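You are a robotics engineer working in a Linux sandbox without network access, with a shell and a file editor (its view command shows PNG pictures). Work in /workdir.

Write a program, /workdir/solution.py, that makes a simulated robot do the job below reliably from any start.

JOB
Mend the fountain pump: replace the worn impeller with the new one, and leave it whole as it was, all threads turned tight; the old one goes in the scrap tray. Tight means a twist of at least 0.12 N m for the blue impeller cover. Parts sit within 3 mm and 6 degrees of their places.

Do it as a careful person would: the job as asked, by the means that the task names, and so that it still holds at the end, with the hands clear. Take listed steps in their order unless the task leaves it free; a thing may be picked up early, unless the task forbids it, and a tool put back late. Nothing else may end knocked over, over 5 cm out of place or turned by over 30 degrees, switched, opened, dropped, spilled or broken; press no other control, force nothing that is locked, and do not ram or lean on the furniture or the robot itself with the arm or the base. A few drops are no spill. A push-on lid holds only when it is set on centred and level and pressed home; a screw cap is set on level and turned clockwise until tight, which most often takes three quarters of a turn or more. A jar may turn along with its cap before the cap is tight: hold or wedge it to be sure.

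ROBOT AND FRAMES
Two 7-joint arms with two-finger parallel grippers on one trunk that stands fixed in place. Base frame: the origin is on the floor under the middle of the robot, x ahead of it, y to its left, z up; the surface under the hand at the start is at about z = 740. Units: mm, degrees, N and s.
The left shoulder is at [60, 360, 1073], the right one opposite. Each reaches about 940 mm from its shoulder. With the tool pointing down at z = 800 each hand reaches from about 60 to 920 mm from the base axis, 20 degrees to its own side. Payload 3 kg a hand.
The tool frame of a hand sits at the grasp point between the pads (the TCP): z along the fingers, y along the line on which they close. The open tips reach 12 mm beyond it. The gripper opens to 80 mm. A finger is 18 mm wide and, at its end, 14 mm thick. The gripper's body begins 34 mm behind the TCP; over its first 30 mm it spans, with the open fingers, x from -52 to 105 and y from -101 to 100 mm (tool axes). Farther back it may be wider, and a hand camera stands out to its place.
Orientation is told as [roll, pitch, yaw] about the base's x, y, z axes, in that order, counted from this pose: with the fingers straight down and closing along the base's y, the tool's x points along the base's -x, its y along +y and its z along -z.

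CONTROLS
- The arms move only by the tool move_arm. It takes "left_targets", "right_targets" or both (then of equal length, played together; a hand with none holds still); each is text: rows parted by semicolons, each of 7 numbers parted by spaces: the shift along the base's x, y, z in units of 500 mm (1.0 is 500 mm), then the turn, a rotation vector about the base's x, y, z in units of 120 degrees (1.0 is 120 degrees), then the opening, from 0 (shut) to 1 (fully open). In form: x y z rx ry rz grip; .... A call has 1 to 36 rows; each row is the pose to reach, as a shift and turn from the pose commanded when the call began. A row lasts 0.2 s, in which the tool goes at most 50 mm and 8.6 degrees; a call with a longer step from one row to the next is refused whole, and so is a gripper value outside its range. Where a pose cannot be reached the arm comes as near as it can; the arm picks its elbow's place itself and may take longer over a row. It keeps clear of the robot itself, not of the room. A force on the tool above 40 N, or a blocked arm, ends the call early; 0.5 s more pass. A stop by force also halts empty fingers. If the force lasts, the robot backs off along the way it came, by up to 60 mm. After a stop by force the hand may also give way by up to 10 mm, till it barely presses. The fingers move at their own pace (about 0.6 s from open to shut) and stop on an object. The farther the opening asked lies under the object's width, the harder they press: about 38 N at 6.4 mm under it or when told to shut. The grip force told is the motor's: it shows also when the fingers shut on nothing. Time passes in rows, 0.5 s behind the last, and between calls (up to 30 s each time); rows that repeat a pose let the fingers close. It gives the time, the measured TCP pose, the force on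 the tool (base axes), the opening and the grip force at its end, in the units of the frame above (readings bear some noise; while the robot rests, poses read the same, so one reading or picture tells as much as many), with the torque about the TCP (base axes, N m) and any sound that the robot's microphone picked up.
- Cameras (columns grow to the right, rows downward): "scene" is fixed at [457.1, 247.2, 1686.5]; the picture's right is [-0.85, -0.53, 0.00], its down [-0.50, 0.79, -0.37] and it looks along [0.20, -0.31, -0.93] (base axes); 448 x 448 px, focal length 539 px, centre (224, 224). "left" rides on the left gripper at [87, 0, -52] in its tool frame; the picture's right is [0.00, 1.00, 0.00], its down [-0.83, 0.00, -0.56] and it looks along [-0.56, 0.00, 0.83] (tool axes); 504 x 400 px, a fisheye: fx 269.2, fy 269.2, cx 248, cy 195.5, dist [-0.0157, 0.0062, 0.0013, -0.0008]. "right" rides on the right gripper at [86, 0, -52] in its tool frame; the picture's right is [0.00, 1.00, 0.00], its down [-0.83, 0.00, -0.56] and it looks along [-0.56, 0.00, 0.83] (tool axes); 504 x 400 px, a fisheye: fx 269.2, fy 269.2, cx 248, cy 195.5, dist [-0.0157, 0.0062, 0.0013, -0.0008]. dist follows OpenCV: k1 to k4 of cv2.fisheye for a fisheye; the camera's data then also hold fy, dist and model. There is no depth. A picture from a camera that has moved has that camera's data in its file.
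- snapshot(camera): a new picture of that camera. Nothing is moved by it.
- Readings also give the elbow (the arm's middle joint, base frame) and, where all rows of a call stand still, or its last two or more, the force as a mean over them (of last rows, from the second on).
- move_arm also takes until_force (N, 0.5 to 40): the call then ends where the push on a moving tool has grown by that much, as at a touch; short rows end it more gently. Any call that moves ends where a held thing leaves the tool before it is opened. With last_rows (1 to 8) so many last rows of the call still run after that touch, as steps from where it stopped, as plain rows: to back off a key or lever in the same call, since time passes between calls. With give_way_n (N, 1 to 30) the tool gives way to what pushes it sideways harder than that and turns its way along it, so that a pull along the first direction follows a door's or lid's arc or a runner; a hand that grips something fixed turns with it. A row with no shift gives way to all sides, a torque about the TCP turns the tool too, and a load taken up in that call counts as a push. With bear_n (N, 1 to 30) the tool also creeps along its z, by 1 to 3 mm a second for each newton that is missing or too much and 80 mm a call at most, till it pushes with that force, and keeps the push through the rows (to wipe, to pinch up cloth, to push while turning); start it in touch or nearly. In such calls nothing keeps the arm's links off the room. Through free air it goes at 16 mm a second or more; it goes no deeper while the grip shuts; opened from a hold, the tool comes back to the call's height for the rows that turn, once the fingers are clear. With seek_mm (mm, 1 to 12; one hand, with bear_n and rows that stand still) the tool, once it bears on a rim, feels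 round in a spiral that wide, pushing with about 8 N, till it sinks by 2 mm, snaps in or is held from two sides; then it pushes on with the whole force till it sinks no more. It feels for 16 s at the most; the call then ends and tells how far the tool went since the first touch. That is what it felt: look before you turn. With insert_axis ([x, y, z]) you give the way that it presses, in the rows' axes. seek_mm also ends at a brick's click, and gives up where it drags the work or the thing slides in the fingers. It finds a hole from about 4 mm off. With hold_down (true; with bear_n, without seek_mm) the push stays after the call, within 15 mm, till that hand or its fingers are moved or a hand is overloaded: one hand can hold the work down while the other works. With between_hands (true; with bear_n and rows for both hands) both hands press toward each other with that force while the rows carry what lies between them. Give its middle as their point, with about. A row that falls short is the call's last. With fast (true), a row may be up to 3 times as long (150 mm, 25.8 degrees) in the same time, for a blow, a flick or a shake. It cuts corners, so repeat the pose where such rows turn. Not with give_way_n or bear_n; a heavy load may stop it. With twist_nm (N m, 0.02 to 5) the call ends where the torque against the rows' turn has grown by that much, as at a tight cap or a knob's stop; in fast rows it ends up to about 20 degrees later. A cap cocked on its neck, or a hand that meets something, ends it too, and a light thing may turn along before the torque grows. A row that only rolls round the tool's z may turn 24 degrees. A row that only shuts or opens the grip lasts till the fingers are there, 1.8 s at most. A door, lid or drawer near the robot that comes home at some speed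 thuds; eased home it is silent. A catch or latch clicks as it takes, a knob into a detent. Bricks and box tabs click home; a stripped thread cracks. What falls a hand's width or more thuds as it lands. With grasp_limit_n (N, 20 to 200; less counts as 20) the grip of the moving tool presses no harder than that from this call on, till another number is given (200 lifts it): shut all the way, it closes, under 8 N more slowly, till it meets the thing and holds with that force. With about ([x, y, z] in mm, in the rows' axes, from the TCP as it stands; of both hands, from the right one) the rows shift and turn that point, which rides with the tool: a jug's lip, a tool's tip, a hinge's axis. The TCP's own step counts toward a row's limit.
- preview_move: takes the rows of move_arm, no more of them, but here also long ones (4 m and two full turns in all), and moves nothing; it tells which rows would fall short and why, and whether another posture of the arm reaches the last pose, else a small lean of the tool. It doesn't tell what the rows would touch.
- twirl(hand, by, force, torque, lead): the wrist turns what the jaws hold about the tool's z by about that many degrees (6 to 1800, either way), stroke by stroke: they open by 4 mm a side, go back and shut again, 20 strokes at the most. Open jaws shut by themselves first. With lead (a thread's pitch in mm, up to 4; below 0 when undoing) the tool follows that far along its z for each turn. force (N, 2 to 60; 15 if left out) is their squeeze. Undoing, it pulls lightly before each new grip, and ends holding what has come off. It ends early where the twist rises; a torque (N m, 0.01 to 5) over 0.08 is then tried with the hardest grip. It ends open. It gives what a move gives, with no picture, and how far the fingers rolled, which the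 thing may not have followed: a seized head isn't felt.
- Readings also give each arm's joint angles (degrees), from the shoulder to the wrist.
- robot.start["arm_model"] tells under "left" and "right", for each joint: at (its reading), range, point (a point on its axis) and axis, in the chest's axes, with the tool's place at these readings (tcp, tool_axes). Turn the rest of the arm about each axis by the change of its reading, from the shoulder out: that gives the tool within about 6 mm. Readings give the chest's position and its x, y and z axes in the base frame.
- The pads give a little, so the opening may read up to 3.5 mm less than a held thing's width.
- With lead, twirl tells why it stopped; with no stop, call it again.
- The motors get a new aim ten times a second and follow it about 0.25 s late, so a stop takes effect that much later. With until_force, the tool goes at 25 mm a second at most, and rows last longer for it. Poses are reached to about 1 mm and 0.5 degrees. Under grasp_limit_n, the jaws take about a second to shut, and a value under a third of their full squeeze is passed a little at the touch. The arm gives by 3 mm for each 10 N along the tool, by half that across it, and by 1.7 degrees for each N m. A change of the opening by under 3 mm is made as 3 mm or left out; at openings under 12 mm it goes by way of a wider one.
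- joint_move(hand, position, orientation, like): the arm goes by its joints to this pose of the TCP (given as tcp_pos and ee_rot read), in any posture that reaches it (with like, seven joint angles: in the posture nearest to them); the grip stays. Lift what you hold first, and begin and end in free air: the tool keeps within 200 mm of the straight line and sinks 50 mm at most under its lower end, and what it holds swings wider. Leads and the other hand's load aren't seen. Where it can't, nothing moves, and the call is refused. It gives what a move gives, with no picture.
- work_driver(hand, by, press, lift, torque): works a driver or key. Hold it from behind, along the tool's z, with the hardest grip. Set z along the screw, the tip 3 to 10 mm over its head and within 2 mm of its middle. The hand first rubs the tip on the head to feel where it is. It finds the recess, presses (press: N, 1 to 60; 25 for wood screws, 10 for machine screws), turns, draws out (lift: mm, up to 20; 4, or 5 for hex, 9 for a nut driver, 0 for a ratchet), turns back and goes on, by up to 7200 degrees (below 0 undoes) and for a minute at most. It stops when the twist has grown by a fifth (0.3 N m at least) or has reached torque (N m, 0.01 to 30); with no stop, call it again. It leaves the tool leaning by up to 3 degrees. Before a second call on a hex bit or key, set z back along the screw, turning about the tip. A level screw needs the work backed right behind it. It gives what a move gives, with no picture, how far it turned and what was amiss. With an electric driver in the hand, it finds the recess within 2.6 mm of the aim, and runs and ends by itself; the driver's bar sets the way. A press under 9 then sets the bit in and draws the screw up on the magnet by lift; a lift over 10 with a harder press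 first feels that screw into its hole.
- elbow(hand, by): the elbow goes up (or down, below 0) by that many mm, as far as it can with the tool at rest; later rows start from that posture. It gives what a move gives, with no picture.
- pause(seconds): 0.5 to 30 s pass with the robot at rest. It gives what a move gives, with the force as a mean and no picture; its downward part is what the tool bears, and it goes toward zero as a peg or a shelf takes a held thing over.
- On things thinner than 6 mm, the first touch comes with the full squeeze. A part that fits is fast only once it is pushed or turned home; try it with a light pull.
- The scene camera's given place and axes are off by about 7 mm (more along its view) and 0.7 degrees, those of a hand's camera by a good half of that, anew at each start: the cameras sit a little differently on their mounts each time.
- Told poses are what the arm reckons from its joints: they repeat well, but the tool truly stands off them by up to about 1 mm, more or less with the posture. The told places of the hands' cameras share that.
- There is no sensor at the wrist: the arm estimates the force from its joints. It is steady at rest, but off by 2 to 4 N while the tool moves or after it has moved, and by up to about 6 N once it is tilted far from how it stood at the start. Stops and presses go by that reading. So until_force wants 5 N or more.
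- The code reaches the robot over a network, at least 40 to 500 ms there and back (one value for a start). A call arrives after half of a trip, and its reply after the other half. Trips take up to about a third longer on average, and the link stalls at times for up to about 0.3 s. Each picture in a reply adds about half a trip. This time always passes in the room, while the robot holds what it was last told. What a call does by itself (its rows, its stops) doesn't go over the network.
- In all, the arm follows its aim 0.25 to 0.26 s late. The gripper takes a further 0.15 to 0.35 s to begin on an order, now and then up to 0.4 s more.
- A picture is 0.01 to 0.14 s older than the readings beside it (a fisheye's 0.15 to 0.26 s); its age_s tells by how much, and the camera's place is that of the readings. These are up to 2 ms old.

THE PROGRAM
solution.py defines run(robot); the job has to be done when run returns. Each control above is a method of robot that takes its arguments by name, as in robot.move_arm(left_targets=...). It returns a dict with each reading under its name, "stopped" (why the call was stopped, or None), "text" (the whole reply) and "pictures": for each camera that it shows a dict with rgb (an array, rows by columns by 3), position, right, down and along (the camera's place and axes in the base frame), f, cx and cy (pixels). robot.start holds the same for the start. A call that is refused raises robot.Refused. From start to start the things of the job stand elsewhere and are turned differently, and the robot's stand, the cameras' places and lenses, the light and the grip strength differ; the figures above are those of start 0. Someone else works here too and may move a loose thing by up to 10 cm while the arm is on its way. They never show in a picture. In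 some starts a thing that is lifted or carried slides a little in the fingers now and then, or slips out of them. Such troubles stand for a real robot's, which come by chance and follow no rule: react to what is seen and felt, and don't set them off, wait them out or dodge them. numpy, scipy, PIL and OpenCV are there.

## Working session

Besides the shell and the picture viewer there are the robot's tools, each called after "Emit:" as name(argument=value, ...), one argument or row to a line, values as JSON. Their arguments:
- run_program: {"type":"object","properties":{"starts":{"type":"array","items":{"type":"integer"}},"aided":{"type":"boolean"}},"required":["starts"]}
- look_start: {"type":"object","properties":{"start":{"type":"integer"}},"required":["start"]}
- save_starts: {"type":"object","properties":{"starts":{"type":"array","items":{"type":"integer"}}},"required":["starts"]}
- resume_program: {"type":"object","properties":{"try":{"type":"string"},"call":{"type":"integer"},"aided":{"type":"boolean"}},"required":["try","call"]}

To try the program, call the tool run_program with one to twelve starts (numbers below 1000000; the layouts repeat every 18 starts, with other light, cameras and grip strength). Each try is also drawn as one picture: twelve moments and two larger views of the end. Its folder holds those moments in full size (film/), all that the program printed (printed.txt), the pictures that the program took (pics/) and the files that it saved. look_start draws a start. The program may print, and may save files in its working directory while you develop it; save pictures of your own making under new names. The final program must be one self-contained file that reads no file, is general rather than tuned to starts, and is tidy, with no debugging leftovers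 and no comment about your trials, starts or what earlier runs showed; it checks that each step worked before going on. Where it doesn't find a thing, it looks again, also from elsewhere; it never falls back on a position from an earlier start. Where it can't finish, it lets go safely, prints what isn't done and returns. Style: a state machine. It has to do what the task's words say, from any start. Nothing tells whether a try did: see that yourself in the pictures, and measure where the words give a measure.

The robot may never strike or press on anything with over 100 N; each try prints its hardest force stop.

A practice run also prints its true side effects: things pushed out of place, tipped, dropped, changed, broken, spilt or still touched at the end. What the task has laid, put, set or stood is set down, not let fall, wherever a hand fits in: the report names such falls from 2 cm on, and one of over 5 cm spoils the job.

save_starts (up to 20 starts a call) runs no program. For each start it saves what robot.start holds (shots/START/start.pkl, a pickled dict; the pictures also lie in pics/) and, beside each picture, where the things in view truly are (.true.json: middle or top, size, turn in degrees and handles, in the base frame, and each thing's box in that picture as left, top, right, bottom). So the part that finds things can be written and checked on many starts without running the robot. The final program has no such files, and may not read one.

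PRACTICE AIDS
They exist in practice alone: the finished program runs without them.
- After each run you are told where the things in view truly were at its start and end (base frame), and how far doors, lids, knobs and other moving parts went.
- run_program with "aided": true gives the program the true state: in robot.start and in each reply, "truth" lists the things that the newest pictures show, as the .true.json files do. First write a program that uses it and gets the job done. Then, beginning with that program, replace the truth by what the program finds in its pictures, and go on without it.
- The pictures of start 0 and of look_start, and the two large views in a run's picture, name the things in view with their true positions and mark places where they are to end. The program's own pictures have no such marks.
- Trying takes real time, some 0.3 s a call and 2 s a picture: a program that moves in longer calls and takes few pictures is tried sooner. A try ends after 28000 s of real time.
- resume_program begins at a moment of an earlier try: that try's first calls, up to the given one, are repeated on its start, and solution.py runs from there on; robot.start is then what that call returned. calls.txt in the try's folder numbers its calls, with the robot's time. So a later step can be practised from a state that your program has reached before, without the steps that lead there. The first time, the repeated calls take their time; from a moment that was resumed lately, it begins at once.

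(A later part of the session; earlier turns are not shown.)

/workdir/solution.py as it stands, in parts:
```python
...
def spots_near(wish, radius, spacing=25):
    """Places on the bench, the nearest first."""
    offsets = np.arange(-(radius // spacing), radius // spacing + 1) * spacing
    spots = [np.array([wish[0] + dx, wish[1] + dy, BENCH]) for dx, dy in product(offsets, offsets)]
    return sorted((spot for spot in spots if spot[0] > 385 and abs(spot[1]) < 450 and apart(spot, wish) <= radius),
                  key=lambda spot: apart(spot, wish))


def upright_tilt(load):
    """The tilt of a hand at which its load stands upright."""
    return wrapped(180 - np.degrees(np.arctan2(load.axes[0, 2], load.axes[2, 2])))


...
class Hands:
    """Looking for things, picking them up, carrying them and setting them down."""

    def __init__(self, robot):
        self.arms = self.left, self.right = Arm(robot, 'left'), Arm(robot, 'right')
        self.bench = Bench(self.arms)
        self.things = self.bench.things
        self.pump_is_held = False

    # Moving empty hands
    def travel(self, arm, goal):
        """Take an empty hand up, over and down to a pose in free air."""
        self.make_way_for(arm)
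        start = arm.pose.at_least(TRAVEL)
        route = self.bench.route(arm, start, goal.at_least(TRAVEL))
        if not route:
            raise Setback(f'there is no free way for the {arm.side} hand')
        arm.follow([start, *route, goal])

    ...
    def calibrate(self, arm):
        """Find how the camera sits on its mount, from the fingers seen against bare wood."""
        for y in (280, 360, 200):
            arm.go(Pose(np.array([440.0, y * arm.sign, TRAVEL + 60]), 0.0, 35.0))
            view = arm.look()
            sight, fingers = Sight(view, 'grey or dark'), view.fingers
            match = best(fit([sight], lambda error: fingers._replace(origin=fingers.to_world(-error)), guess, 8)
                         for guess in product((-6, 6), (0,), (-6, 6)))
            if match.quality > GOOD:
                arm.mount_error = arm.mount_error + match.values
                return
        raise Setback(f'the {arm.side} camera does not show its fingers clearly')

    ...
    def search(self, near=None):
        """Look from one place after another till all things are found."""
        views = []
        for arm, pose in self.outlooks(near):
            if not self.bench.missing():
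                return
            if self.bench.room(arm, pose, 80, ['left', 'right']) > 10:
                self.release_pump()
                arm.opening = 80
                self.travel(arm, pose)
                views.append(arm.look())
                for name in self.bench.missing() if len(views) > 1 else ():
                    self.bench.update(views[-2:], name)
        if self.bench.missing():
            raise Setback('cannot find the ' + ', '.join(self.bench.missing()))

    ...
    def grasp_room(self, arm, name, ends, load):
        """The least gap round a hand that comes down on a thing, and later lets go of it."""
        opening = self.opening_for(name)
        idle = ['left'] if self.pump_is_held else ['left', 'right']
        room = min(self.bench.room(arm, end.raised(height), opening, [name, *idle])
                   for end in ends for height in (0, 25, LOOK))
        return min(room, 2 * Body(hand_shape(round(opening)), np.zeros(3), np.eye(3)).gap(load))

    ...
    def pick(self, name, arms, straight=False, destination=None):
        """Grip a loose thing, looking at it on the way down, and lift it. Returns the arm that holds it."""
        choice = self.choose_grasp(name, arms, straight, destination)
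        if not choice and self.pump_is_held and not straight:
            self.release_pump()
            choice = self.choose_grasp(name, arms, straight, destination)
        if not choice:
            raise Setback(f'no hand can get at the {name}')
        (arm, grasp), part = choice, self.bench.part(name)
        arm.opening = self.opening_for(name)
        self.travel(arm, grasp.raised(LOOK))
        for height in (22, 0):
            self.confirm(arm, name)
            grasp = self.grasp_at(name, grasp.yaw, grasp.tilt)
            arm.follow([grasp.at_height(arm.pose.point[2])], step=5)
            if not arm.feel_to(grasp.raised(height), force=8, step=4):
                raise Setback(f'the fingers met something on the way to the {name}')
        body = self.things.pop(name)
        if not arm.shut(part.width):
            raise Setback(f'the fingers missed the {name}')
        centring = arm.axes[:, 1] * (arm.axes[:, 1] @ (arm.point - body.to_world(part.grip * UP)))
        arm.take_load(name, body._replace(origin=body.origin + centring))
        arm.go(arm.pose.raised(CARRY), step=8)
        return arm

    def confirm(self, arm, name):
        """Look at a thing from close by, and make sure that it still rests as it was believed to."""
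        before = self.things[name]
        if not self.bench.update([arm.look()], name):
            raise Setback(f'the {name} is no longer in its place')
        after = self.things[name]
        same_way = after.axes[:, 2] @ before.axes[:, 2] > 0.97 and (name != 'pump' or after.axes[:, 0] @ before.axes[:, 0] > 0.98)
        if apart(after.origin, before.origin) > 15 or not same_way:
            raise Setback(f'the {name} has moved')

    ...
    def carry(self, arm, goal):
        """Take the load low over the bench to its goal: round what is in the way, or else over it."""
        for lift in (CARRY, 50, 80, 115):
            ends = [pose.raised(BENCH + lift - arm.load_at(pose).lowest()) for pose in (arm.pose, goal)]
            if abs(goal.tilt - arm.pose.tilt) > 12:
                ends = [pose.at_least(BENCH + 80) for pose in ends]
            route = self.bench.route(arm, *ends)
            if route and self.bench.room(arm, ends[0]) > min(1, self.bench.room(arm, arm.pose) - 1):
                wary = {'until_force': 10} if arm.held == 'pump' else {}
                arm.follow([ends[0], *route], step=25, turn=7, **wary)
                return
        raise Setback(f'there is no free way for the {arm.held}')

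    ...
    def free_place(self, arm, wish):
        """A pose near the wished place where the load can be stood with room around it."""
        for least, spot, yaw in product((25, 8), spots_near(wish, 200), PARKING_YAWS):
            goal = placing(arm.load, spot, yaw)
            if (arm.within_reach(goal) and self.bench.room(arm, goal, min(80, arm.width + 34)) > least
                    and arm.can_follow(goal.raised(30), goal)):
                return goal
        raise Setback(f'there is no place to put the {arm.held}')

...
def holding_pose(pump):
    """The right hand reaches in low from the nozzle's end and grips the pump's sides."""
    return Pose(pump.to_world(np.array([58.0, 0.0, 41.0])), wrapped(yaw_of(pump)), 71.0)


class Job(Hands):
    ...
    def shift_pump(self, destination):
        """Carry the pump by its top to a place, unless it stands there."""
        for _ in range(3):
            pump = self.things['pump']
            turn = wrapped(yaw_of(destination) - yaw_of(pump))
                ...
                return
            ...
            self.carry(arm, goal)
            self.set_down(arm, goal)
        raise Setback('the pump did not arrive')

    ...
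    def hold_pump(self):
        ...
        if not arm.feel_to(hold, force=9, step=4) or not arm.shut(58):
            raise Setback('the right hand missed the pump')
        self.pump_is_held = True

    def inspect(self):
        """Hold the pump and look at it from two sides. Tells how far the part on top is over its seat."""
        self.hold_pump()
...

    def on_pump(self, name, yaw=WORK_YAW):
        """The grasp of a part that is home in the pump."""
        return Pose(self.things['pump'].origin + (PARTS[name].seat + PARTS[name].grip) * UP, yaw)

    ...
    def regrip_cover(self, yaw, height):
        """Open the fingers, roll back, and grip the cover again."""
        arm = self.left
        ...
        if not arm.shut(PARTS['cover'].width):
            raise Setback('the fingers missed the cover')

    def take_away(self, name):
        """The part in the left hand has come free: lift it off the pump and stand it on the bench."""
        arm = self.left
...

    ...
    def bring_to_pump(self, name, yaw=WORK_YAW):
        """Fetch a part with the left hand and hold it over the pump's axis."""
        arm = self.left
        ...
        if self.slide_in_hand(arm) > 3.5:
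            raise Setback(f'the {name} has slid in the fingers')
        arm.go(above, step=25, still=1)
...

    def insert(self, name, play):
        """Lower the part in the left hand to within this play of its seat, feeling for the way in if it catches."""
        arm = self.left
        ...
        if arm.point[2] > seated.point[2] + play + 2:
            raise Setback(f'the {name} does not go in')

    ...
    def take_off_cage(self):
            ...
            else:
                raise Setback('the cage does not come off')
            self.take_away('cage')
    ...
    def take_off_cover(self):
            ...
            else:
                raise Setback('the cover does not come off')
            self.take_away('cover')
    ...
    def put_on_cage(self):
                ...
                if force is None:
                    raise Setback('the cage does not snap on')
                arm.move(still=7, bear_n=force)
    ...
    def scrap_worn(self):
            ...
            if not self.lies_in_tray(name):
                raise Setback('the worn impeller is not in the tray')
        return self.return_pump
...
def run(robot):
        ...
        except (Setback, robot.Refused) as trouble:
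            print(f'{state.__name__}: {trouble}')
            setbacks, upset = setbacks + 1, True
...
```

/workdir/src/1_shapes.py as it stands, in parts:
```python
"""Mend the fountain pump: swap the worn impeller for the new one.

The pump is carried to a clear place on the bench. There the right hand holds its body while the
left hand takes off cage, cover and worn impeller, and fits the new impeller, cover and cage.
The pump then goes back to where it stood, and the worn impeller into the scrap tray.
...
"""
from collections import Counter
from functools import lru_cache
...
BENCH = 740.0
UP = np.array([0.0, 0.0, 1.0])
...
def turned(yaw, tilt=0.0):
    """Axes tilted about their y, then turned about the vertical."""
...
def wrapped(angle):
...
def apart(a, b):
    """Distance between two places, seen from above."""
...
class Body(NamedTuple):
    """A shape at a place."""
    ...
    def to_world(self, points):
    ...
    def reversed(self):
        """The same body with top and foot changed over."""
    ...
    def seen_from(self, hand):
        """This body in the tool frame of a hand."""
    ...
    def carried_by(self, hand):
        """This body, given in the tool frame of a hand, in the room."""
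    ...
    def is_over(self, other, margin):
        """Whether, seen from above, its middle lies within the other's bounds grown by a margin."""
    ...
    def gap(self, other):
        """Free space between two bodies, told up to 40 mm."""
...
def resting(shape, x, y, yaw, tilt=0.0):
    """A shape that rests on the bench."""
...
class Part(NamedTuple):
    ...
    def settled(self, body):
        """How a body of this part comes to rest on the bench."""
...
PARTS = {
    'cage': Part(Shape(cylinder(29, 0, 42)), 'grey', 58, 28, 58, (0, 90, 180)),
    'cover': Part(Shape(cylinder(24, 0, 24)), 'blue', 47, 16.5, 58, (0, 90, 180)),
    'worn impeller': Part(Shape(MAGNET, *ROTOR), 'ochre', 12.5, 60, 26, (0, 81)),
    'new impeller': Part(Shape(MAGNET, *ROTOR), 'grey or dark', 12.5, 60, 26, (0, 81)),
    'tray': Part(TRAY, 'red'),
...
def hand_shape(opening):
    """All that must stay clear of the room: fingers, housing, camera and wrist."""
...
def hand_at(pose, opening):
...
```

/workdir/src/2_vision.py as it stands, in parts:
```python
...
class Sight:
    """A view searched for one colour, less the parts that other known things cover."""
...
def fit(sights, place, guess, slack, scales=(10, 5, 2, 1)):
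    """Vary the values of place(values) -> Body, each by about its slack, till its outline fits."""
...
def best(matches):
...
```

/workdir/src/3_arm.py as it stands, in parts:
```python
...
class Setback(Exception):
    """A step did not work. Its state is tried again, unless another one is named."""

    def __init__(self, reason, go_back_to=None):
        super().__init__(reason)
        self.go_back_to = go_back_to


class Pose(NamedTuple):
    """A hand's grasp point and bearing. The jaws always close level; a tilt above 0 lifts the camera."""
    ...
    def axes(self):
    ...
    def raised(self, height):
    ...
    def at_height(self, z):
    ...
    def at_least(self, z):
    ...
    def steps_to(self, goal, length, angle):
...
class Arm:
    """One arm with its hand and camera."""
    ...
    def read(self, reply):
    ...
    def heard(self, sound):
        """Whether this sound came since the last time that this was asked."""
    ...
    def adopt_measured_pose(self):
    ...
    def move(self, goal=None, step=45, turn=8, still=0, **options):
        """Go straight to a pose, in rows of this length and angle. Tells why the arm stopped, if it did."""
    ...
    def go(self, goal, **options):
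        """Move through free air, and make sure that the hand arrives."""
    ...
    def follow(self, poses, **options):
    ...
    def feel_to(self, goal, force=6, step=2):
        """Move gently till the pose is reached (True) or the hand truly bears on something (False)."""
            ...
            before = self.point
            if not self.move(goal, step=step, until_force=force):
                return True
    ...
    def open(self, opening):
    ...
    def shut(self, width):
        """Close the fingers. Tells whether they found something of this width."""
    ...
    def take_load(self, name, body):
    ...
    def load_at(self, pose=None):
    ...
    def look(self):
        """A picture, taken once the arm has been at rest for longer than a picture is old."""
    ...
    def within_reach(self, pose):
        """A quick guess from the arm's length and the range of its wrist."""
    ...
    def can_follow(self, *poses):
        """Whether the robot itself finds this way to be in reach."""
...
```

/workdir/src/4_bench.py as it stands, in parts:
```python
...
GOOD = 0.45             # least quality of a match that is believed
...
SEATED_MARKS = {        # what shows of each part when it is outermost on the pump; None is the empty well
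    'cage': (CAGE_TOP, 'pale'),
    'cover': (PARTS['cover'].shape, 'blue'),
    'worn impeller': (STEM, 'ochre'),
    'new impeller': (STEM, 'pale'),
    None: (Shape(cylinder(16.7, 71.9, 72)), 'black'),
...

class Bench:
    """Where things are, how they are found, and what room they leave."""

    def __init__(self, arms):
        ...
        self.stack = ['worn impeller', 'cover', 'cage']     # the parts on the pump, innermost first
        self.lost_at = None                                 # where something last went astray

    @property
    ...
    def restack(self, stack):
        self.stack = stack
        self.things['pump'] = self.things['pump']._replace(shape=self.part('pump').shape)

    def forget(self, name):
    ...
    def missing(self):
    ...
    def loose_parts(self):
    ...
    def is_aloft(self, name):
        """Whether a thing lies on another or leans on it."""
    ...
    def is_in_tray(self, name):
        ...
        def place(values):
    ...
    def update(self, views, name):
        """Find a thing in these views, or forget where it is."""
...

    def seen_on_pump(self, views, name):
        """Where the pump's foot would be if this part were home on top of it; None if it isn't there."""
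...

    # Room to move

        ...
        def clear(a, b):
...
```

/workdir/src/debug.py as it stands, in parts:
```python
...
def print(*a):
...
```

```bash
cd /workdir && python3 - <<'E'
p='src/3_arm.py'; s=open(p).read()
s=s.replace('''    """A step did not work. Its state is tried again, unless another one is named."""

    def __init__(self, reason, go_back_to=None):
        super().__init__(reason)
        self.go_back_to = go_back_to
''','''    """A step did not work."""
''')
open(p,'w').write(s)
p='src/4_bench.py'; s=open(p).read()
a=s.index('    def seen_on_pump'); b=s.index('    # Room to move')
s=s[:a]+'''    def is_seated(self, name, body):
        """Whether this body of a part is about where it belongs on the pump."""
        off = body.origin - self.things['pump'].origin - seat_of(name)
        return apart(off, (0, 0)) < 10 and abs(off[2]) < 9 and body.tilt < 12

    def seen_on_pump(self, views, name):
        """Where the pump's foot would be if this part were home on top of it; None if it isn't there."""
        shape, colour = SEATED_MARKS[name]
        match = fit(self.sights(views, 'pump', colour), lambda foot: Body(shape, foot + seat_of(name), np.eye(3)),
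                    self.things['pump'].origin, (8, 8, 4))
        return match.values if match.quality > 0.58 and self.is_seated(name, match.body) else None

    def take_stock(self, views, names):
        """Look for these things afresh. A part may have fallen back into its place on the pump."""
        for name in names:
            if name not in SEATED_MARKS or 'pump' not in self.things or self.lost_at is None:
                self.update(views, name)
            elif ((name not in self.things and self.seen_on_pump(views, name) is not None)
                  or (self.update(views, name) and self.is_seated(name, self.things[name]))):
                self.things.pop(name, None)
                self.restack(self.stack + [name])

'''+s[b:]
s=s.replace('''

class Bench:''','''

def seat_of(name):
    return (PARTS[name].seat if name else 0) * UP


class Bench:''')
s=s.replace('''        self.lost_at = None                                 # where something last went astray
''','''        self.fast = {'cover', 'cage'}                       # those that are turned tight or snapped on
        self.lost_at = None                                 # where something last went astray
''').replace('''        self.stack = stack
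''','''        self.stack = stack
        self.fast &= set(stack)
''')
open(p,'w').write(s)
E
cat > src/5_hands.py <<'E'


# ---------------------------------------------------------------- handling

TRAVEL = BENCH + 160    # height at which an empty hand clears all but the leaflet
LOOK = 65               # how far over a grasp the hand stops to look
CARRY = 14              # how high a thing is carried over the bench
CLEARANCE = {'cage': 104, 'cover': 104, 'worn impeller': 86, 'new impeller': 86}    # and over the pump


class Grasp(NamedTuple):
    name: str
    arm: Arm
    pose: Pose


def spots_near(wish, radius, spacing=25):
    """Places on the bench, the nearest first."""
    offsets = np.arange(-(radius // spacing), radius // spacing + 1) * spacing
    spots = [np.array([wish[0] + dx, wish[1] + dy, BENCH]) for dx, dy in product(offsets, offsets)]
    return sorted((spot for spot in spots if spot[0] > 385 and abs(spot[1]) < 450 and apart(spot, wish) <= radius),
                  key=lambda spot: apart(spot, wish))


def gripped(body, pose):
    """A thing as the closing jaws leave it: one that lies aslant to them is turned to lie along them."""
    turn = turned((pose.yaw - body.yaw + 90) % 180 - 90 if body.leans else 0)
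    return Body(body.shape, pose.point + turn @ (body.origin - pose.point), turn @ body.axes)


def upright_tilt(load):
    """The tilt of a hand at which its load stands upright."""
    return wrapped(180 - np.degrees(np.arctan2(load.axes[0, 2], load.axes[2, 2])))


def placing(load, spot, yaw, tilt=None):
    """The pose of a hand that rests its load on this point; upright, unless the hand's tilt is given."""
    pose = Pose(np.zeros(3), yaw, upright_tilt(load) if tilt is None else tilt)
    body = load.carried_by(pose)
    return pose._replace(point=spot - (*body.origin[:2], body.lowest))


def placing_tilts(part, load):
    """The tilts at which a hand can set its load down, each with a cost that grows the less upright it ends."""
    for rest in sorted({*part.rests, *(-tilt for tilt in part.rests)} - {-180}, key=abs):
        exact = wrapped(upright_tilt(load) + rest)
        for short in (0, 5, 10) if part.is_cup else (0,):
            tilt = exact - short * np.sign(exact)
            if -45 < tilt < 83 and hand_at(placing(load, BENCH * UP, 0, tilt), 80).lowest > BENCH + 3:
                yield tilt, 3 * abs(rest) + 5 * short + abs(tilt)
                break


class Hands:
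    """Looking for things, picking them up, carrying them and setting them down."""

    def __init__(self, robot):
        self.arms = self.left, self.right = Arm(robot, 'left'), Arm(robot, 'right')
        self.bench = Bench(self.arms)
        self.things = self.bench.things
        self.pump_is_held = False

    # Moving empty hands

    def travel(self, arm, goal):
        """Take an empty hand up, over and down to a pose in free air."""
        self.make_way_for(arm)
        start = arm.pose.at_least(TRAVEL)
        route = self.bench.route(arm, start, goal.at_least(TRAVEL))
        if not route:
            raise Setback(f'there is no free way for the {arm.side} hand')
        arm.follow([start, *route, goal])

    def idle_hands(self):
        """The hands that will make way."""
        return ['left'] if self.pump_is_held else ['left', 'right']

    def make_way_for(self, arm):
        if arm is self.right:
            self.release_pump()
            self.withdraw(self.left)
        elif not self.pump_is_held:
            self.withdraw(self.right)

    def withdraw(self, arm):
        if apart(arm.point, arm.rest.point) > 60 or arm.point[2] < TRAVEL:
            start = arm.pose.at_least(TRAVEL)
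            arm.follow([start, *(self.bench.route(arm, start, arm.rest) or [arm.rest])])

    def release_pump(self):
        if self.pump_is_held:
            self.pump_is_held = False
            self.right.open(80)
            self.right.go(self.right.pose.raised(LOOK))

    # Looking

    def calibrate(self, arm):
        """Find how the camera sits on its mount, from the fingers seen against bare wood."""
        for y in (280, 360, 200):
            arm.go(Pose(np.array([440.0, y * arm.sign, TRAVEL + 60]), 0.0, 35.0))
            view = arm.look()
            sight, fingers = Sight(view, 'grey or dark'), view.fingers
            match = best(fit([sight], lambda error: fingers._replace(origin=fingers.to_world(-error)), guess, 8)
                         for guess in product((-6, 6), (0,), (-6, 6)))
            if match.quality > GOOD:
                arm.mount_error = arm.mount_error + match.values
                return
        raise Setback(f'the {arm.side} camera does not show its fingers clearly')

    def outlooks(self):
        """Hands and poses to look from: first round the place where a thing was lost, then all over the bench."""
        if self.bench.lost_at is not None:
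            centre = np.array([*self.bench.lost_at[:2], BENCH + 200])
            for yaw in (-50, -130, 50, 130):
                pose = Pose(centre - turned(yaw) @ (30, 0, 0), yaw, 5.0)
                yield from [(arm, pose) for arm in self.arms if arm.within_reach(pose)][:1]
        for x, y, yaw, tilt in ((560, 130, 0, -15), (700, 260, -25, 0), (450, 200, 0, 20),
                                (620, -20, -60, 0), (520, 60, -150, 0), (560, 300, 60, 0)):
            for arm in self.arms:
                yield arm, Pose(np.array([x, y * arm.sign, BENCH + 290]), yaw * arm.sign, tilt)

    def look_at(self, arm, name):
        """Look at a thing from close by. Tells whether it rests as it was believed to."""
        before = self.things[name]
        if not self.bench.update([arm.look()], name):
            raise Setback(f'the {name} is no longer in its place')
        after = self.things[name]
        telling = 0 if name == 'pump' else 2
        return apart(after.middle, before.middle) < 15 and after.axes[:, telling] @ before.axes[:, telling] > 0.975

    def confirm(self, arm, name):
        if not self.look_at(arm, name):
            raise Setback(f'the {name} does not rest where or how it was believed to')

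    # Picking up

    def opening_for(self, name):
        return min(80, self.bench.part(name).width + 34)

    def grasp_at(self, name, yaw, tilt):
        """The pose that grips a thing on its axis, the fingertips equally far down its side at any slant."""
        body, part = self.things[name], self.bench.part(name)
        if part.is_cup and body.tilt > 135:
            body = body.reversed()
        along = min(1.0, abs(turned(yaw, tilt)[:, 2] @ body.axes[:, 2]))
        tips = 12 * along + 9 * np.sqrt(1 - along ** 2)
        return Pose(body.to_world((part.grip - 12 + tips) * UP), yaw, tilt)

    def bearings(self, name, straight):
        """The yaws and tilts at which the jaws can take a thing, each with a cost."""
        body = self.things[name]
        if body.tilt < 8:
            return product(range(-210, 211, 15), (0,) if straight else range(-30, 31, 10), (0,))
        tilts = () if straight else range(-25, 61, 5)
        if not body.leans:
            return product(range(-210, 211, 15), tilts, (0,))
        return [(body.yaw + half_turns + aslant, tilt, 2 * abs(aslant))
                for half_turns, aslant, tilt in product(range(-360, 361, 180), (0, -15, 15, -30, 30), tilts)]

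    def grasp_options(self, name, arms, straight, destination):
        """The grasps in reach, also at the destination if there is one. Those that leave it upright cost least."""
        body, part = self.things[name], self.bench.part(name)
        for yaw, tilt, cost in self.bearings(name, straight):
            ends = [self.grasp_at(name, yaw, tilt)]
            load = gripped(body, ends[0]).seen_from(ends[0])
            if destination:
                ends.append(placing(load, destination.origin, yaw + wrapped(destination.yaw - body.yaw)))
            reaching = [arm for arm in arms if all(arm.within_reach(end) for end in ends)]
            placing_costs = [placing_cost for _, placing_cost in placing_tilts(part, load)] if reaching else []
            for arm in reaching if placing_costs else ():
                awkward = abs(ends[-1].yaw + 60 * (arm is self.left)) / 15
                yield cost + abs(tilt) + min(placing_costs) + awkward + 25 * arms.index(arm), arm, ends, load

    def grasp_room(self, arm, name, ends, load, ignoring):
        """The least gap round a hand that comes down on a thing, and later lets go of it."""
        opening = self.opening_for(name)
        room = 2 * Body(hand_shape(round(opening)), np.zeros(3), np.eye(3)).gap(load)
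        for height, end in product((0, 25, LOOK), ends):
            if room > 0:
                room = min(room, self.bench.room(arm, end.raised(height), opening, [name, *ignoring]))
        return room

    def choose_grasp(self, name, arms, straight=False, destination=None, ignoring=()):
        """The best way for one of these arms to grip a thing, or None."""
        ranked = []
        for cost, arm, ends, load in sorted(self.grasp_options(name, arms, straight, destination), key=itemgetter(0)):
            if len(ranked) > 11 and cost > ranked[11][0]:
                break
            room = self.grasp_room(arm, name, ends, load, [*ignoring, *self.idle_hands()])
            if room > 2:
                ranked = sorted(ranked + [(cost + 3 * max(0, 16 - room), arm, ends)], key=itemgetter(0))
        for _, arm, ends in ranked:
            self.make_way_for(arm)
            if arm.can_follow(arm.pose.at_least(TRAVEL), ends[0].at_least(TRAVEL), *ends):
                return Grasp(name, arm, ends[0])
        return None

    def any_grasp(self, name, **options):
        """The best grasp of either hand; if need be, the right one lets go of the pump and makes way."""
        grasp = self.choose_grasp(name, self.arms, **options)
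        if not grasp and self.pump_is_held:
            self.release_pump()
            grasp = self.choose_grasp(name, self.arms, **options)
        return grasp

    def pick(self, grasp):
        """Grip a loose thing, looking at it on the way down, and lift it."""
        name, arm, pose = grasp
        arm.opening = self.opening_for(name)
        self.travel(arm, pose.raised(LOOK))
        for height in (22, 0):
            if not self.bench.is_aloft(name):
                self.confirm(arm, name)
            pose = self.grasp_at(name, pose.yaw, pose.tilt)
            arm.follow([pose.at_height(arm.pose.point[2])], step=5)
            if not arm.feel_to(pose.raised(height), force=8, step=4):
                self.bench.forget(name)
                raise Setback(f'the fingers met something on the way to the {name}')
        body = gripped(self.things[name], pose)
        self.bench.forget(name)
        if not arm.shut(self.bench.part(name).width):
            raise Setback(f'the fingers missed the {name}')
        centring = arm.axes[:, 1] * (arm.axes[:, 1] @ (arm.point - pose.point))
        arm.take_load(name, body._replace(origin=body.origin + centring))
        arm.go(arm.pose.raised(CARRY), step=8)

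    # Carrying and setting down

    def has_slid(self, arm):
        """Whether the load is seen to have shifted between the fingers since it was gripped."""
        load, view = arm.load_at(), arm.look()
        across = np.cross(load.middle - view.eye, arm.axes[:, 1])
        across /= np.linalg.norm(across)
        sights = self.bench.sights([view], arm.held)
        match = best(fit(sights, lambda shift: load._replace(origin=load.origin + across * shift), [guess], [5])
                     for guess in (0, -7, 7))
        return abs(match.values[0]) > 3.5

    def leave_pump(self, arm):
        """Take a part up off the pump and out past its end."""
        over = arm.pose.raised(max(0, BENCH + CLEARANCE[arm.held] - arm.load_at().lowest))
        arm.follow([over], step=12)
        beside = self.things['pump'].to_world(np.array([-90, 0, over.point[2] - BENCH]))
        arm.go(over._replace(point=beside), step=25)

    def carry(self, arm, goal):
        """Take the load low over the bench to its goal: round what is in the way, or else over it."""
        for lift in (CARRY, 50, 80, 115):
            ends = [pose.raised(BENCH + lift - arm.load_at(pose).lowest) for pose in (arm.pose, goal)]
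            if abs(goal.tilt - arm.pose.tilt) > 12:
                ends = [pose.at_least(BENCH + 75) for pose in ends]
            route = self.bench.route(arm, *ends)
            if route and self.bench.room(arm, ends[0]) > min(1, self.bench.room(arm, arm.pose) - 1):
                wary = {'until_force': 10} if arm.held == 'pump' else {}
                arm.follow([ends[0], *route], step=25, turn=7, **wary)
                return
        raise Setback(f'there is no free way for the {arm.held}')

    def set_down(self, arm, goal):
        """Lower the load till it bears, let go, lift the hand off it and see where it rests."""
        name, part = arm.held, self.bench.part(arm.held)
        if arm.point[2] > goal.point[2] + 30:
            arm.go(goal.raised(25), step=20)
        arm.feel_to(goal.raised(-5))
        self.things[name] = part.settled(arm.load_at())
        arm.open(part.width + 22)
        arm.go(arm.pose.raised(LOOK), step=20)
        self.look_at(arm, name)

    def free_place(self, arm, wish, yaw=None, clear_of=None):
        """A pose near the wished place that sets the load down as upright as may be, with room to grip it again."""
        part = self.bench.part(arm.held)
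        yaws = sorted(range(-180, 181, 30), key=lambda other: abs(other - (arm.pose.yaw if yaw is None else yaw)))
        for (tilt, _), least in product(sorted(placing_tilts(part, arm.load), key=itemgetter(1)), (28, 8)):
            refusals = 0
            for spot, bearing in product(spots_near(wish, 200), yaws):
                goal = placing(arm.load, spot, bearing, tilt)
                load = arm.load_at(goal)
                regrips = [Pose(goal.point + 12 * UP, bearing, slant) for slant in (-25, 50) if load.tilt > 45]
                if (all(arm.within_reach(pose) for pose in (goal, *regrips))
                        and not (clear_of and load.gap(clear_of) < 25)
                        and all(self.bench.room(arm, pose, 80, load=load) > least for pose in (goal, *regrips))):
                    if arm.can_follow(goal.raised(30), goal):
                        return goal
                    refusals += 1
                    if refusals > 30:
                        break
        raise Setback(f'there is no place to put the {arm.held}')

    def park(self, arm, wish, clear_of=None):
        if 'pump' in self.things and arm.load_at().is_over(self.things['pump'], 12):
            self.leave_pump(arm)
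        goal = self.free_place(arm, wish, clear_of=clear_of)
        self.carry(arm, goal)
        self.set_down(arm, goal)
E
cat > src/6_job.py <<'E'


# ---------------------------------------------------------------- work on the pump

WORK_PLACE = 480, 40    # where both hands get at the pump best
WORK_YAW = -90.0        # there the nozzle points at the right hand
PARKING = {'cage': (-70, 235), 'cover': (-60, 120), 'worn impeller': (110, 100), 'new impeller': (45, 190)}
STROKE = 46             # how far to either side the left wrist may roll beside the right hand
THREAD = 4.5            # how far the cover's thread runs
STROKE_LEAD = 3 * 2 * STROKE / 360
TIGHTENING_TWIST = 0.45  # the 0.12 N m asked for, and room for the noise of the arm's torque reading


def holding_pose(pump):
    """The right hand reaches in low from the nozzle's end and grips the pump's sides."""
    return Pose(pump.to_world(np.array([58.0, 0.0, 41.0])), pump.yaw, 71.0)


class Fitter(Hands):
    """The steps that the states of the job share."""

    def __init__(self, robot):
        super().__init__(robot)
        self.home = None        # where the pump stood
        self.stand = None       # where it is worked on

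    # Placing the pump

    def pump_stands_at(self, place, play=12):
        pump = self.things['pump']
        return apart(pump.origin, place.origin) < play and abs(wrapped(place.yaw - pump.yaw)) < 8

    def shift_pump(self, destination):
        """Carry the pump by its top to a place."""
        grasp = self.any_grasp('pump', destination=destination)
        if not grasp:
            self.bench.forget('pump')
            raise Setback('no hand can take the pump to its place')
        self.pick(grasp)
        arm, pump = grasp.arm, self.bench.part('pump').settled(grasp.arm.load_at())
        self.home = self.home or pump
        goal = placing(arm.load, destination.origin, arm.pose.yaw + wrapped(destination.yaw - pump.yaw))
        self.carry(arm, goal)
        self.set_down(arm, goal)
        if not self.pump_stands_at(destination):
            raise Setback('the pump did not arrive')

    def free_stands(self):
        """Places where the pump can stand, and be held, with room around it; the best first."""
        for spot in spots_near(WORK_PLACE, 150):
            pump = resting(self.bench.part('pump').shape, *spot[:2], WORK_YAW)
            if self.bench.room(self.right, holding_pose(pump), 80, ['pump', 'left'], pump) > 20:
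                yield pump

    def hold_pump(self):
        """See to it that the right hand holds the pump's body at its stand."""
        arm = self.right
        if not self.pump_is_held:
            self.clear_parts_from(hand_at(holding_pose(self.things['pump']), 80))
            arm.opening = 80
            self.travel(arm, holding_pose(self.things['pump']).raised(LOOK))
            self.confirm(arm, 'pump')
            hold = holding_pose(self.things['pump'])
            arm.follow([hold.raised(LOOK)], step=5)
            if not arm.feel_to(hold, force=9, step=4) or not arm.shut(58):
                raise Setback('the right hand missed the pump')
            self.pump_is_held = True
        if not self.pump_stands_at(self.stand, 25):
            self.slide_pump()

    def slides_freely(self, stand):
        """Whether the held pump can be slid straight to a stand."""
        pump = self.things['pump'].seen_from(holding_pose(self.things['pump']))
        steps = holding_pose(self.things['pump']).steps_to(holding_pose(stand), 14, 7)
        return all(self.bench.room(self.right, pose, 58, ['pump', 'left'], pump.carried_by(pose)) > 1 for pose in steps)

    def slide_pump(self):
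        """The right hand slides the pump over the bench to its stand."""
        arm, pump = self.right, self.things['pump'].seen_from(self.right)
        if not self.slides_freely(self.stand):
            self.stand = next(filter(self.slides_freely, self.free_stands()), self.things['pump'])
        self.withdraw(self.left)
        stopped = arm.move(holding_pose(self.stand).at_height(arm.pose.point[2]), step=8, turn=4, until_force=15)
        self.things['pump'] = self.bench.part('pump').settled(pump.carried_by(arm))
        if stopped:
            raise Setback('the pump does not slide')

    # Placing the parts

    def parking(self, name):
        return self.things['pump'].origin[:2] + PARKING[name]

    def move_part(self, name, clear_of=None):
        """Take a part, however it lies, to its parking place. Tells whether a hand could get at it."""
        grasp = self.any_grasp(name)
        if grasp:
            self.pick(grasp)
            self.park(grasp.arm, self.parking(name), clear_of)
        return bool(grasp)

    def clear_parts_from(self, hand, but=None):
        """Move the parts aside that are in this hand's way. Tells whether one was moved."""
        in_the_way = [name for name in self.bench.loose_parts() if name != but and self.things[name].gap(hand) < 4]
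        return any([self.move_part(name, hand) for name in in_the_way])

    def make_room(self, name):
        """Move aside what keeps the hands from a part: other parts, or the pump."""
        grasp = self.choose_grasp(name, self.arms, ignoring=['pump', 'right', *self.bench.loose_parts()])
        if grasp:
            hand = hand_at(grasp.pose, self.opening_for(name))
            if self.clear_parts_from(hand, but=name):
                return
            stands = (stand for stand in self.free_stands() if stand.gap(hand) > 20 and self.slides_freely(stand))
            if self.things['pump'].gap(hand) < 4 and (stand := next(stands, None)):
                self.stand = stand
                self.hold_pump()
                return
        self.bench.forget(name)
        raise Setback(f'no hand can get at the {name}')

    def straight_grasp(self, name, arm):
        """A grasp of a part straight from above; the part is first set upright within reach if it isn't."""
        for _ in range(8):
            if arm is self.left:
                self.hold_pump()
            if grasp := self.choose_grasp(name, [arm], straight=True):
                return grasp
            if not self.move_part(name):
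                self.make_room(name)
        raise Setback(f'the {name} is still not upright within reach')

    # Taking off and putting on

    def inspect(self):
        """Hold the pump and look at it from two sides. Tells how far the part on top is over its seat."""
        self.hold_pump()
        arm, pump, top = self.left, self.things['pump'], self.bench.top
        arm.opening = 80
        views = []
        for side in (40, -40):
            self.travel(arm, Pose(pump.origin + (TRAVEL - BENCH) * UP, WORK_YAW + side))
            views.append(arm.look())
        foot = self.bench.seen_on_pump(views, top)
        if foot is None:
            self.bench.restack(self.bench.stack[:-1])
            self.bench.lost_at = pump.origin
            raise Setback(f'the {top or "empty well"} is not seen on top of the pump')
        self.things['pump'] = pump._replace(origin=np.array([*foot[:2], BENCH]))
        return foot[2] - BENCH

    def on_pump(self, name, yaw=WORK_YAW):
        """The grasp of a part that is home in the pump."""
        return Pose(self.things['pump'].origin + (PARTS[name].seat + PARTS[name].grip) * UP, yaw)

    def grip_on_pump(self, name, height, yaw=WORK_YAW):
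        arm, grasp = self.left, self.on_pump(name, yaw).raised(max(0.0, height))
        arm.opening = min(80, PARTS[name].width + 22)
        arm.follow([grasp.at_height(arm.pose.point[2]), grasp.raised(30)])
        if not arm.feel_to(grasp, force=8, step=4) or not arm.shut(PARTS[name].width):
            raise Setback(f'the fingers missed the {name}')

    def regrip_cover(self, height, yaw):
        """Open the fingers, roll back, and grip the cover again."""
        arm = self.left
        arm.open(58)
        arm.go(self.on_pump('cover', yaw).raised(height))
        if not arm.shut(PARTS['cover'].width):
            raise Setback('the fingers missed the cover')

    def take_away(self, name):
        """The part in the left hand has come free: lift it off the pump and stand it on the bench."""
        arm = self.left
        arm.take_load(name, Body(PARTS[name].shape, arm.point - PARTS[name].grip * UP, turned(arm.pose.yaw)))
        self.bench.restack(self.bench.stack[:-1])
        self.park(arm, self.parking(name))

    def bring_to_pump(self, name):
        """Fetch a part with the left hand and hold it over the pump's axis."""
        arm = self.left
        grasp = self.straight_grasp(name, arm)
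        self.inspect()
        self.pick(grasp)
        pump = self.things['pump']
        if apart(arm.point, pump.origin) > 150:
            self.carry(arm, self.free_place(arm, pump.origin[:2] + (20, 105), WORK_YAW))
        above = placing(arm.load, pump.origin + CLEARANCE[name] * UP, WORK_YAW)
        arm.go(arm.pose.at_height(above.point[2]), step=25)
        if self.has_slid(arm):
            raise Setback(f'the {name} has slid in the fingers')
        arm.go(above, step=25, still=1)
        arm.adopt_measured_pose()
        arm.go(above, still=1)

    def insert(self, name, play):
        """Lower the part in the left hand to within this play of its seat, feeling for the way in if it catches."""
        arm = self.left
        seated = placing(arm.load, self.things['pump'].origin + seat_of(name), arm.pose.yaw)
        if arm.feel_to(seated.raised(play + 2)):
            arm.feel_to(seated.raised(-3), step=1)
        else:
            arm.move(still=1, bear_n=8, seek_mm=6, insert_axis=[0, 0, -1])
        if arm.point[2] > seated.point[2] + play + 2:
            raise Setback(f'the {name} does not go in')
        arm.held = arm.load = None
        self.bench.restack(self.bench.stack + [name])

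    def let_go(self):
        """The left hand leaves the part on top of the pump."""
        arm = self.left
        arm.open(PARTS[self.bench.top].width + 22)
        arm.go(arm.pose.raised(LOOK), step=20)


# ---------------------------------------------------------------- the state machine

MOST_SETBACKS = 12      # in one state


class Job(Fitter):
    """The states of the repair. Each checks its own work, and what is then known tells which comes next."""

    def __init__(self, robot):
        super().__init__(robot)
        self.upset = False
        self.calibrated = False
        self.checked = False

    def next_state(self):
        bench = self.bench
        if self.upset:
            return self.free_hands
        if not self.calibrated:
            return self.calibrate_cameras
        if bench.missing():
            return self.search
        if self.strays():
            return self.rescue_stray
        if not self.stand:
            return self.bring_pump
        if 'worn impeller' in bench.stack:
            return {'cage': self.take_off_cage, 'cover': self.take_off_cover}.get(bench.top, self.take_out_worn)
        if not bench.stack:
            return self.put_in_new
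        if 'cover' not in bench.stack:
            return self.put_on_cover
        if bench.top == 'cover':
            return self.put_on_cage if 'cover' in bench.fast else self.tighten_cover
        if 'cage' not in bench.fast:
            return self.press_cage
        if not bench.is_in_tray('worn impeller'):
            return self.scrap_worn
        if not self.pump_stands_at(self.home):
            return self.return_pump
        return None if self.checked else self.check_tray

    def strays(self):
        """The parts that have come to lie on the pump, or to lean on something."""
        bench = self.bench
        return [name for name in bench.loose_parts() if bench.is_aloft(name) and not bench.is_in_tray(name)]

    def left_undone(self):
        bench = self.bench
        at_home = not self.home or 'pump' in self.things and self.pump_stands_at(self.home)
        steps = {'fitting the new impeller': 'new impeller' in bench.stack,
                 'screwing the cover on tight': 'cover' in bench.fast,
                 'snapping the cage on': 'cage' in bench.fast,
                 'scrapping the worn impeller': bench.is_in_tray('worn impeller'),
                 'putting the pump back': at_home,
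                 'the last look': self.checked}
        return [step for step, done in steps.items() if not done]

    # Getting ready

    def calibrate_cameras(self):
        for arm in self.arms:
            self.calibrate(arm)
        self.calibrated = True

    def search(self):
        """Look from one place after another till all things are found. A falling part may have hit its neighbours."""
        bench, views = self.bench, []
        neighbours = [name for name in bench.loose_parts()
                      if bench.lost_at is not None and apart(self.things[name].middle, bench.lost_at) < 130]
        for arm, pose in self.outlooks():
            if bench.room(arm, pose, 80, self.idle_hands()) > 10:
                arm.opening = 80
                self.travel(arm, pose)
                views.append(arm.look())
                if len(views) > 1:
                    bench.take_stock(views[-2:], bench.missing() + neighbours)
                    neighbours = []
                if not bench.missing():
                    return
        raise Setback('cannot find the ' + ', '.join(bench.missing()))

    def bring_pump(self):
        stand = next(self.free_stands(), None)
        if not stand:
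            raise Setback('there is no room to work on the pump')
        if not self.pump_stands_at(stand):
            self.shift_pump(stand)
        self.stand, self.home = stand, self.home or self.things['pump']

    # Taking the pump apart

    def take_off_cage(self):
        arm = self.left
        self.grip_on_pump('cage', self.inspect())
        for _ in range(16):
            arm.move(arm.pose.raised(2), step=1)
            if arm.point[2] > self.on_pump('cage').point[2] + 6 and arm.force[2] > -6:
                break
        else:
            raise Setback('the cage does not come off')
        self.take_away('cage')
        self.release_pump()     # the pull has tipped the pump a little: it settles on its feet

    def take_off_cover(self):
        arm = self.left
        height = max(0.0, self.inspect())
        self.grip_on_pump('cover', height, WORK_YAW - STROKE)
        self.bench.fast.discard('cover')
        for _ in range(14):
            height = min(THREAD, height + STROKE_LEAD)
            arm.move(self.on_pump('cover', WORK_YAW + STROKE).raised(height), turn=16)
            if height > THREAD - 0.3 and arm.feel_to(arm.pose.raised(14), force=7):
                break
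            self.regrip_cover(height, WORK_YAW - STROKE)
        else:
            raise Setback('the cover does not come off')
        self.take_away('cover')

    def take_out_worn(self):
        self.grip_on_pump('worn impeller', self.inspect())
        self.take_away('worn impeller')

    # Putting it together

    def put_in_new(self):
        self.bring_to_pump('new impeller')
        self.insert('new impeller', 2)
        self.let_go()
        if (height := self.inspect()) > 3:
            self.grip_on_pump('new impeller', height)
            self.take_away('new impeller')
            raise Setback('the new impeller stood too high')

    def put_on_cover(self):
        self.bring_to_pump('cover')
        self.insert('cover', THREAD + 2)
        self.let_go()

    def tighten_cover(self):
        """Screw the cover on stroke by stroke, till two fresh strokes running end at once on the twist."""
        arm, stalls = self.left, 0
        height = np.clip(self.inspect(), 0, THREAD)
        self.grip_on_pump('cover', height, WORK_YAW + STROKE)
        for _ in range(16):
            height = max(0.0, height - STROKE_LEAD)
            stroke_end = self.on_pump('cover', WORK_YAW - STROKE).raised(height)
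            stopped = arm.move(stroke_end, turn=5, twist_nm=TIGHTENING_TWIST)
            stalls = stalls + 1 if stopped and arm.pose.yaw > WORK_YAW + STROKE - 30 else 0
            if stalls == 2:
                break
            self.regrip_cover(height, WORK_YAW + STROKE)
        self.let_go()
        if stalls < 2 or self.inspect() > 2:
            self.take_off_cover()
            raise Setback('the cover did not screw down')
        self.bench.fast.add('cover')

    def put_on_cage(self):
        self.bring_to_pump('cage')
        self.left.heard('snap')
        self.insert('cage', 4)
        self.snap_cage()

    def press_cage(self):
        """The cage is on the pump but not known to be fast: take it off, to put it on afresh."""
        self.take_off_cage()

    def snap_cage(self):
        arm = self.left
        for force in (15, 23, 31):
            if 'snap' not in arm.sounds:
                arm.move(still=7, bear_n=force)
        snapped = arm.heard('snap')
        self.let_go()
        if not snapped or self.inspect() > 2.5:
            raise Setback('the cage does not snap on')
        self.bench.fast.add('cage')

    # Clearing up

    def scrap_worn(self):
        name, arm = 'worn impeller', self.right
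        self.release_pump()
        self.pick(self.straight_grasp(name, arm))
        self.carry(arm, self.free_place(arm, self.things['tray'].origin[:2] + (-110, 0), 0))
        for _ in range(3):
            goal = placing(arm.load, self.things['tray'].origin + 4 * UP, arm.pose.yaw)
            arm.follow([arm.pose.at_height(goal.point[2] + 44), goal.raised(44)], step=25)
            if self.look_at(arm, 'tray'):
                self.set_down(arm, goal)
                break
        if not self.bench.is_in_tray(name):
            raise Setback('the worn impeller is not in the tray')

    def return_pump(self):
        self.shift_pump(self.home)

    def check_tray(self):
        arm = self.right
        arm.opening = 80
        self.travel(arm, Pose(self.things['tray'].origin + (-30, 0, TRAVEL - BENCH), 0.0))
        for name in ('tray', 'worn impeller'):
            self.look_at(arm, name)
        self.checked = self.bench.is_in_tray('worn impeller')

    # After a setback

    def free_hands(self):
        """Put down what is still held, and lift the hands off the work."""
        for arm in self.arms:
            if arm.held == 'pump':
                self.set_down(arm, placing(arm.load, arm.load_at().origin * (1, 1, 0) + BENCH * UP, arm.pose.yaw))
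            elif arm.held:
                self.park(arm, arm.point)
            elif arm.point[2] < TRAVEL + 30 and not (arm is self.right and self.pump_is_held):
                if arm.width < 4:
                    self.bench.lost_at = arm.point
                else:
                    arm.open(arm.width + 22)
                arm.follow([arm.pose.at_least(TRAVEL)], step=20)
        self.upset = False

    def rescue_stray(self):
        name = self.strays()[0]
        if not self.move_part(name):
            self.make_room(name)
            self.bench.forget(name)

    def stand_back(self):
        """Let go of all, resting what is held on whatever is under it, and take the hands clear."""
        self.pump_is_held = False
        for arm in self.arms:
            with suppress(Setback, arm.robot.Refused):
                if arm.held:
                    arm.feel_to(arm.pose.raised(BENCH - 5 - arm.load_at().lowest))
            with suppress(Setback, arm.robot.Refused):
                arm.open(80 if arm.width > 30 else 46)
                self.withdraw(arm)


def run(robot):
    job, setbacks = Job(robot), Counter()
    while (state := job.next_state()) and setbacks[state] < MOST_SETBACKS:
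        try:
            state()
        except (Setback, robot.Refused) as trouble:
            print(f'{state.__name__}: {trouble}')
            setbacks[state] += 1
            job.upset = True
    job.stand_back()
    if state:
        print('Not done:', ', '.join(job.left_undone()))
E
sed -i 's/^from collections import Counter$/from collections import Counter\nfrom contextlib import suppress/' src/1_shapes.py
```

```text
(no output)
```

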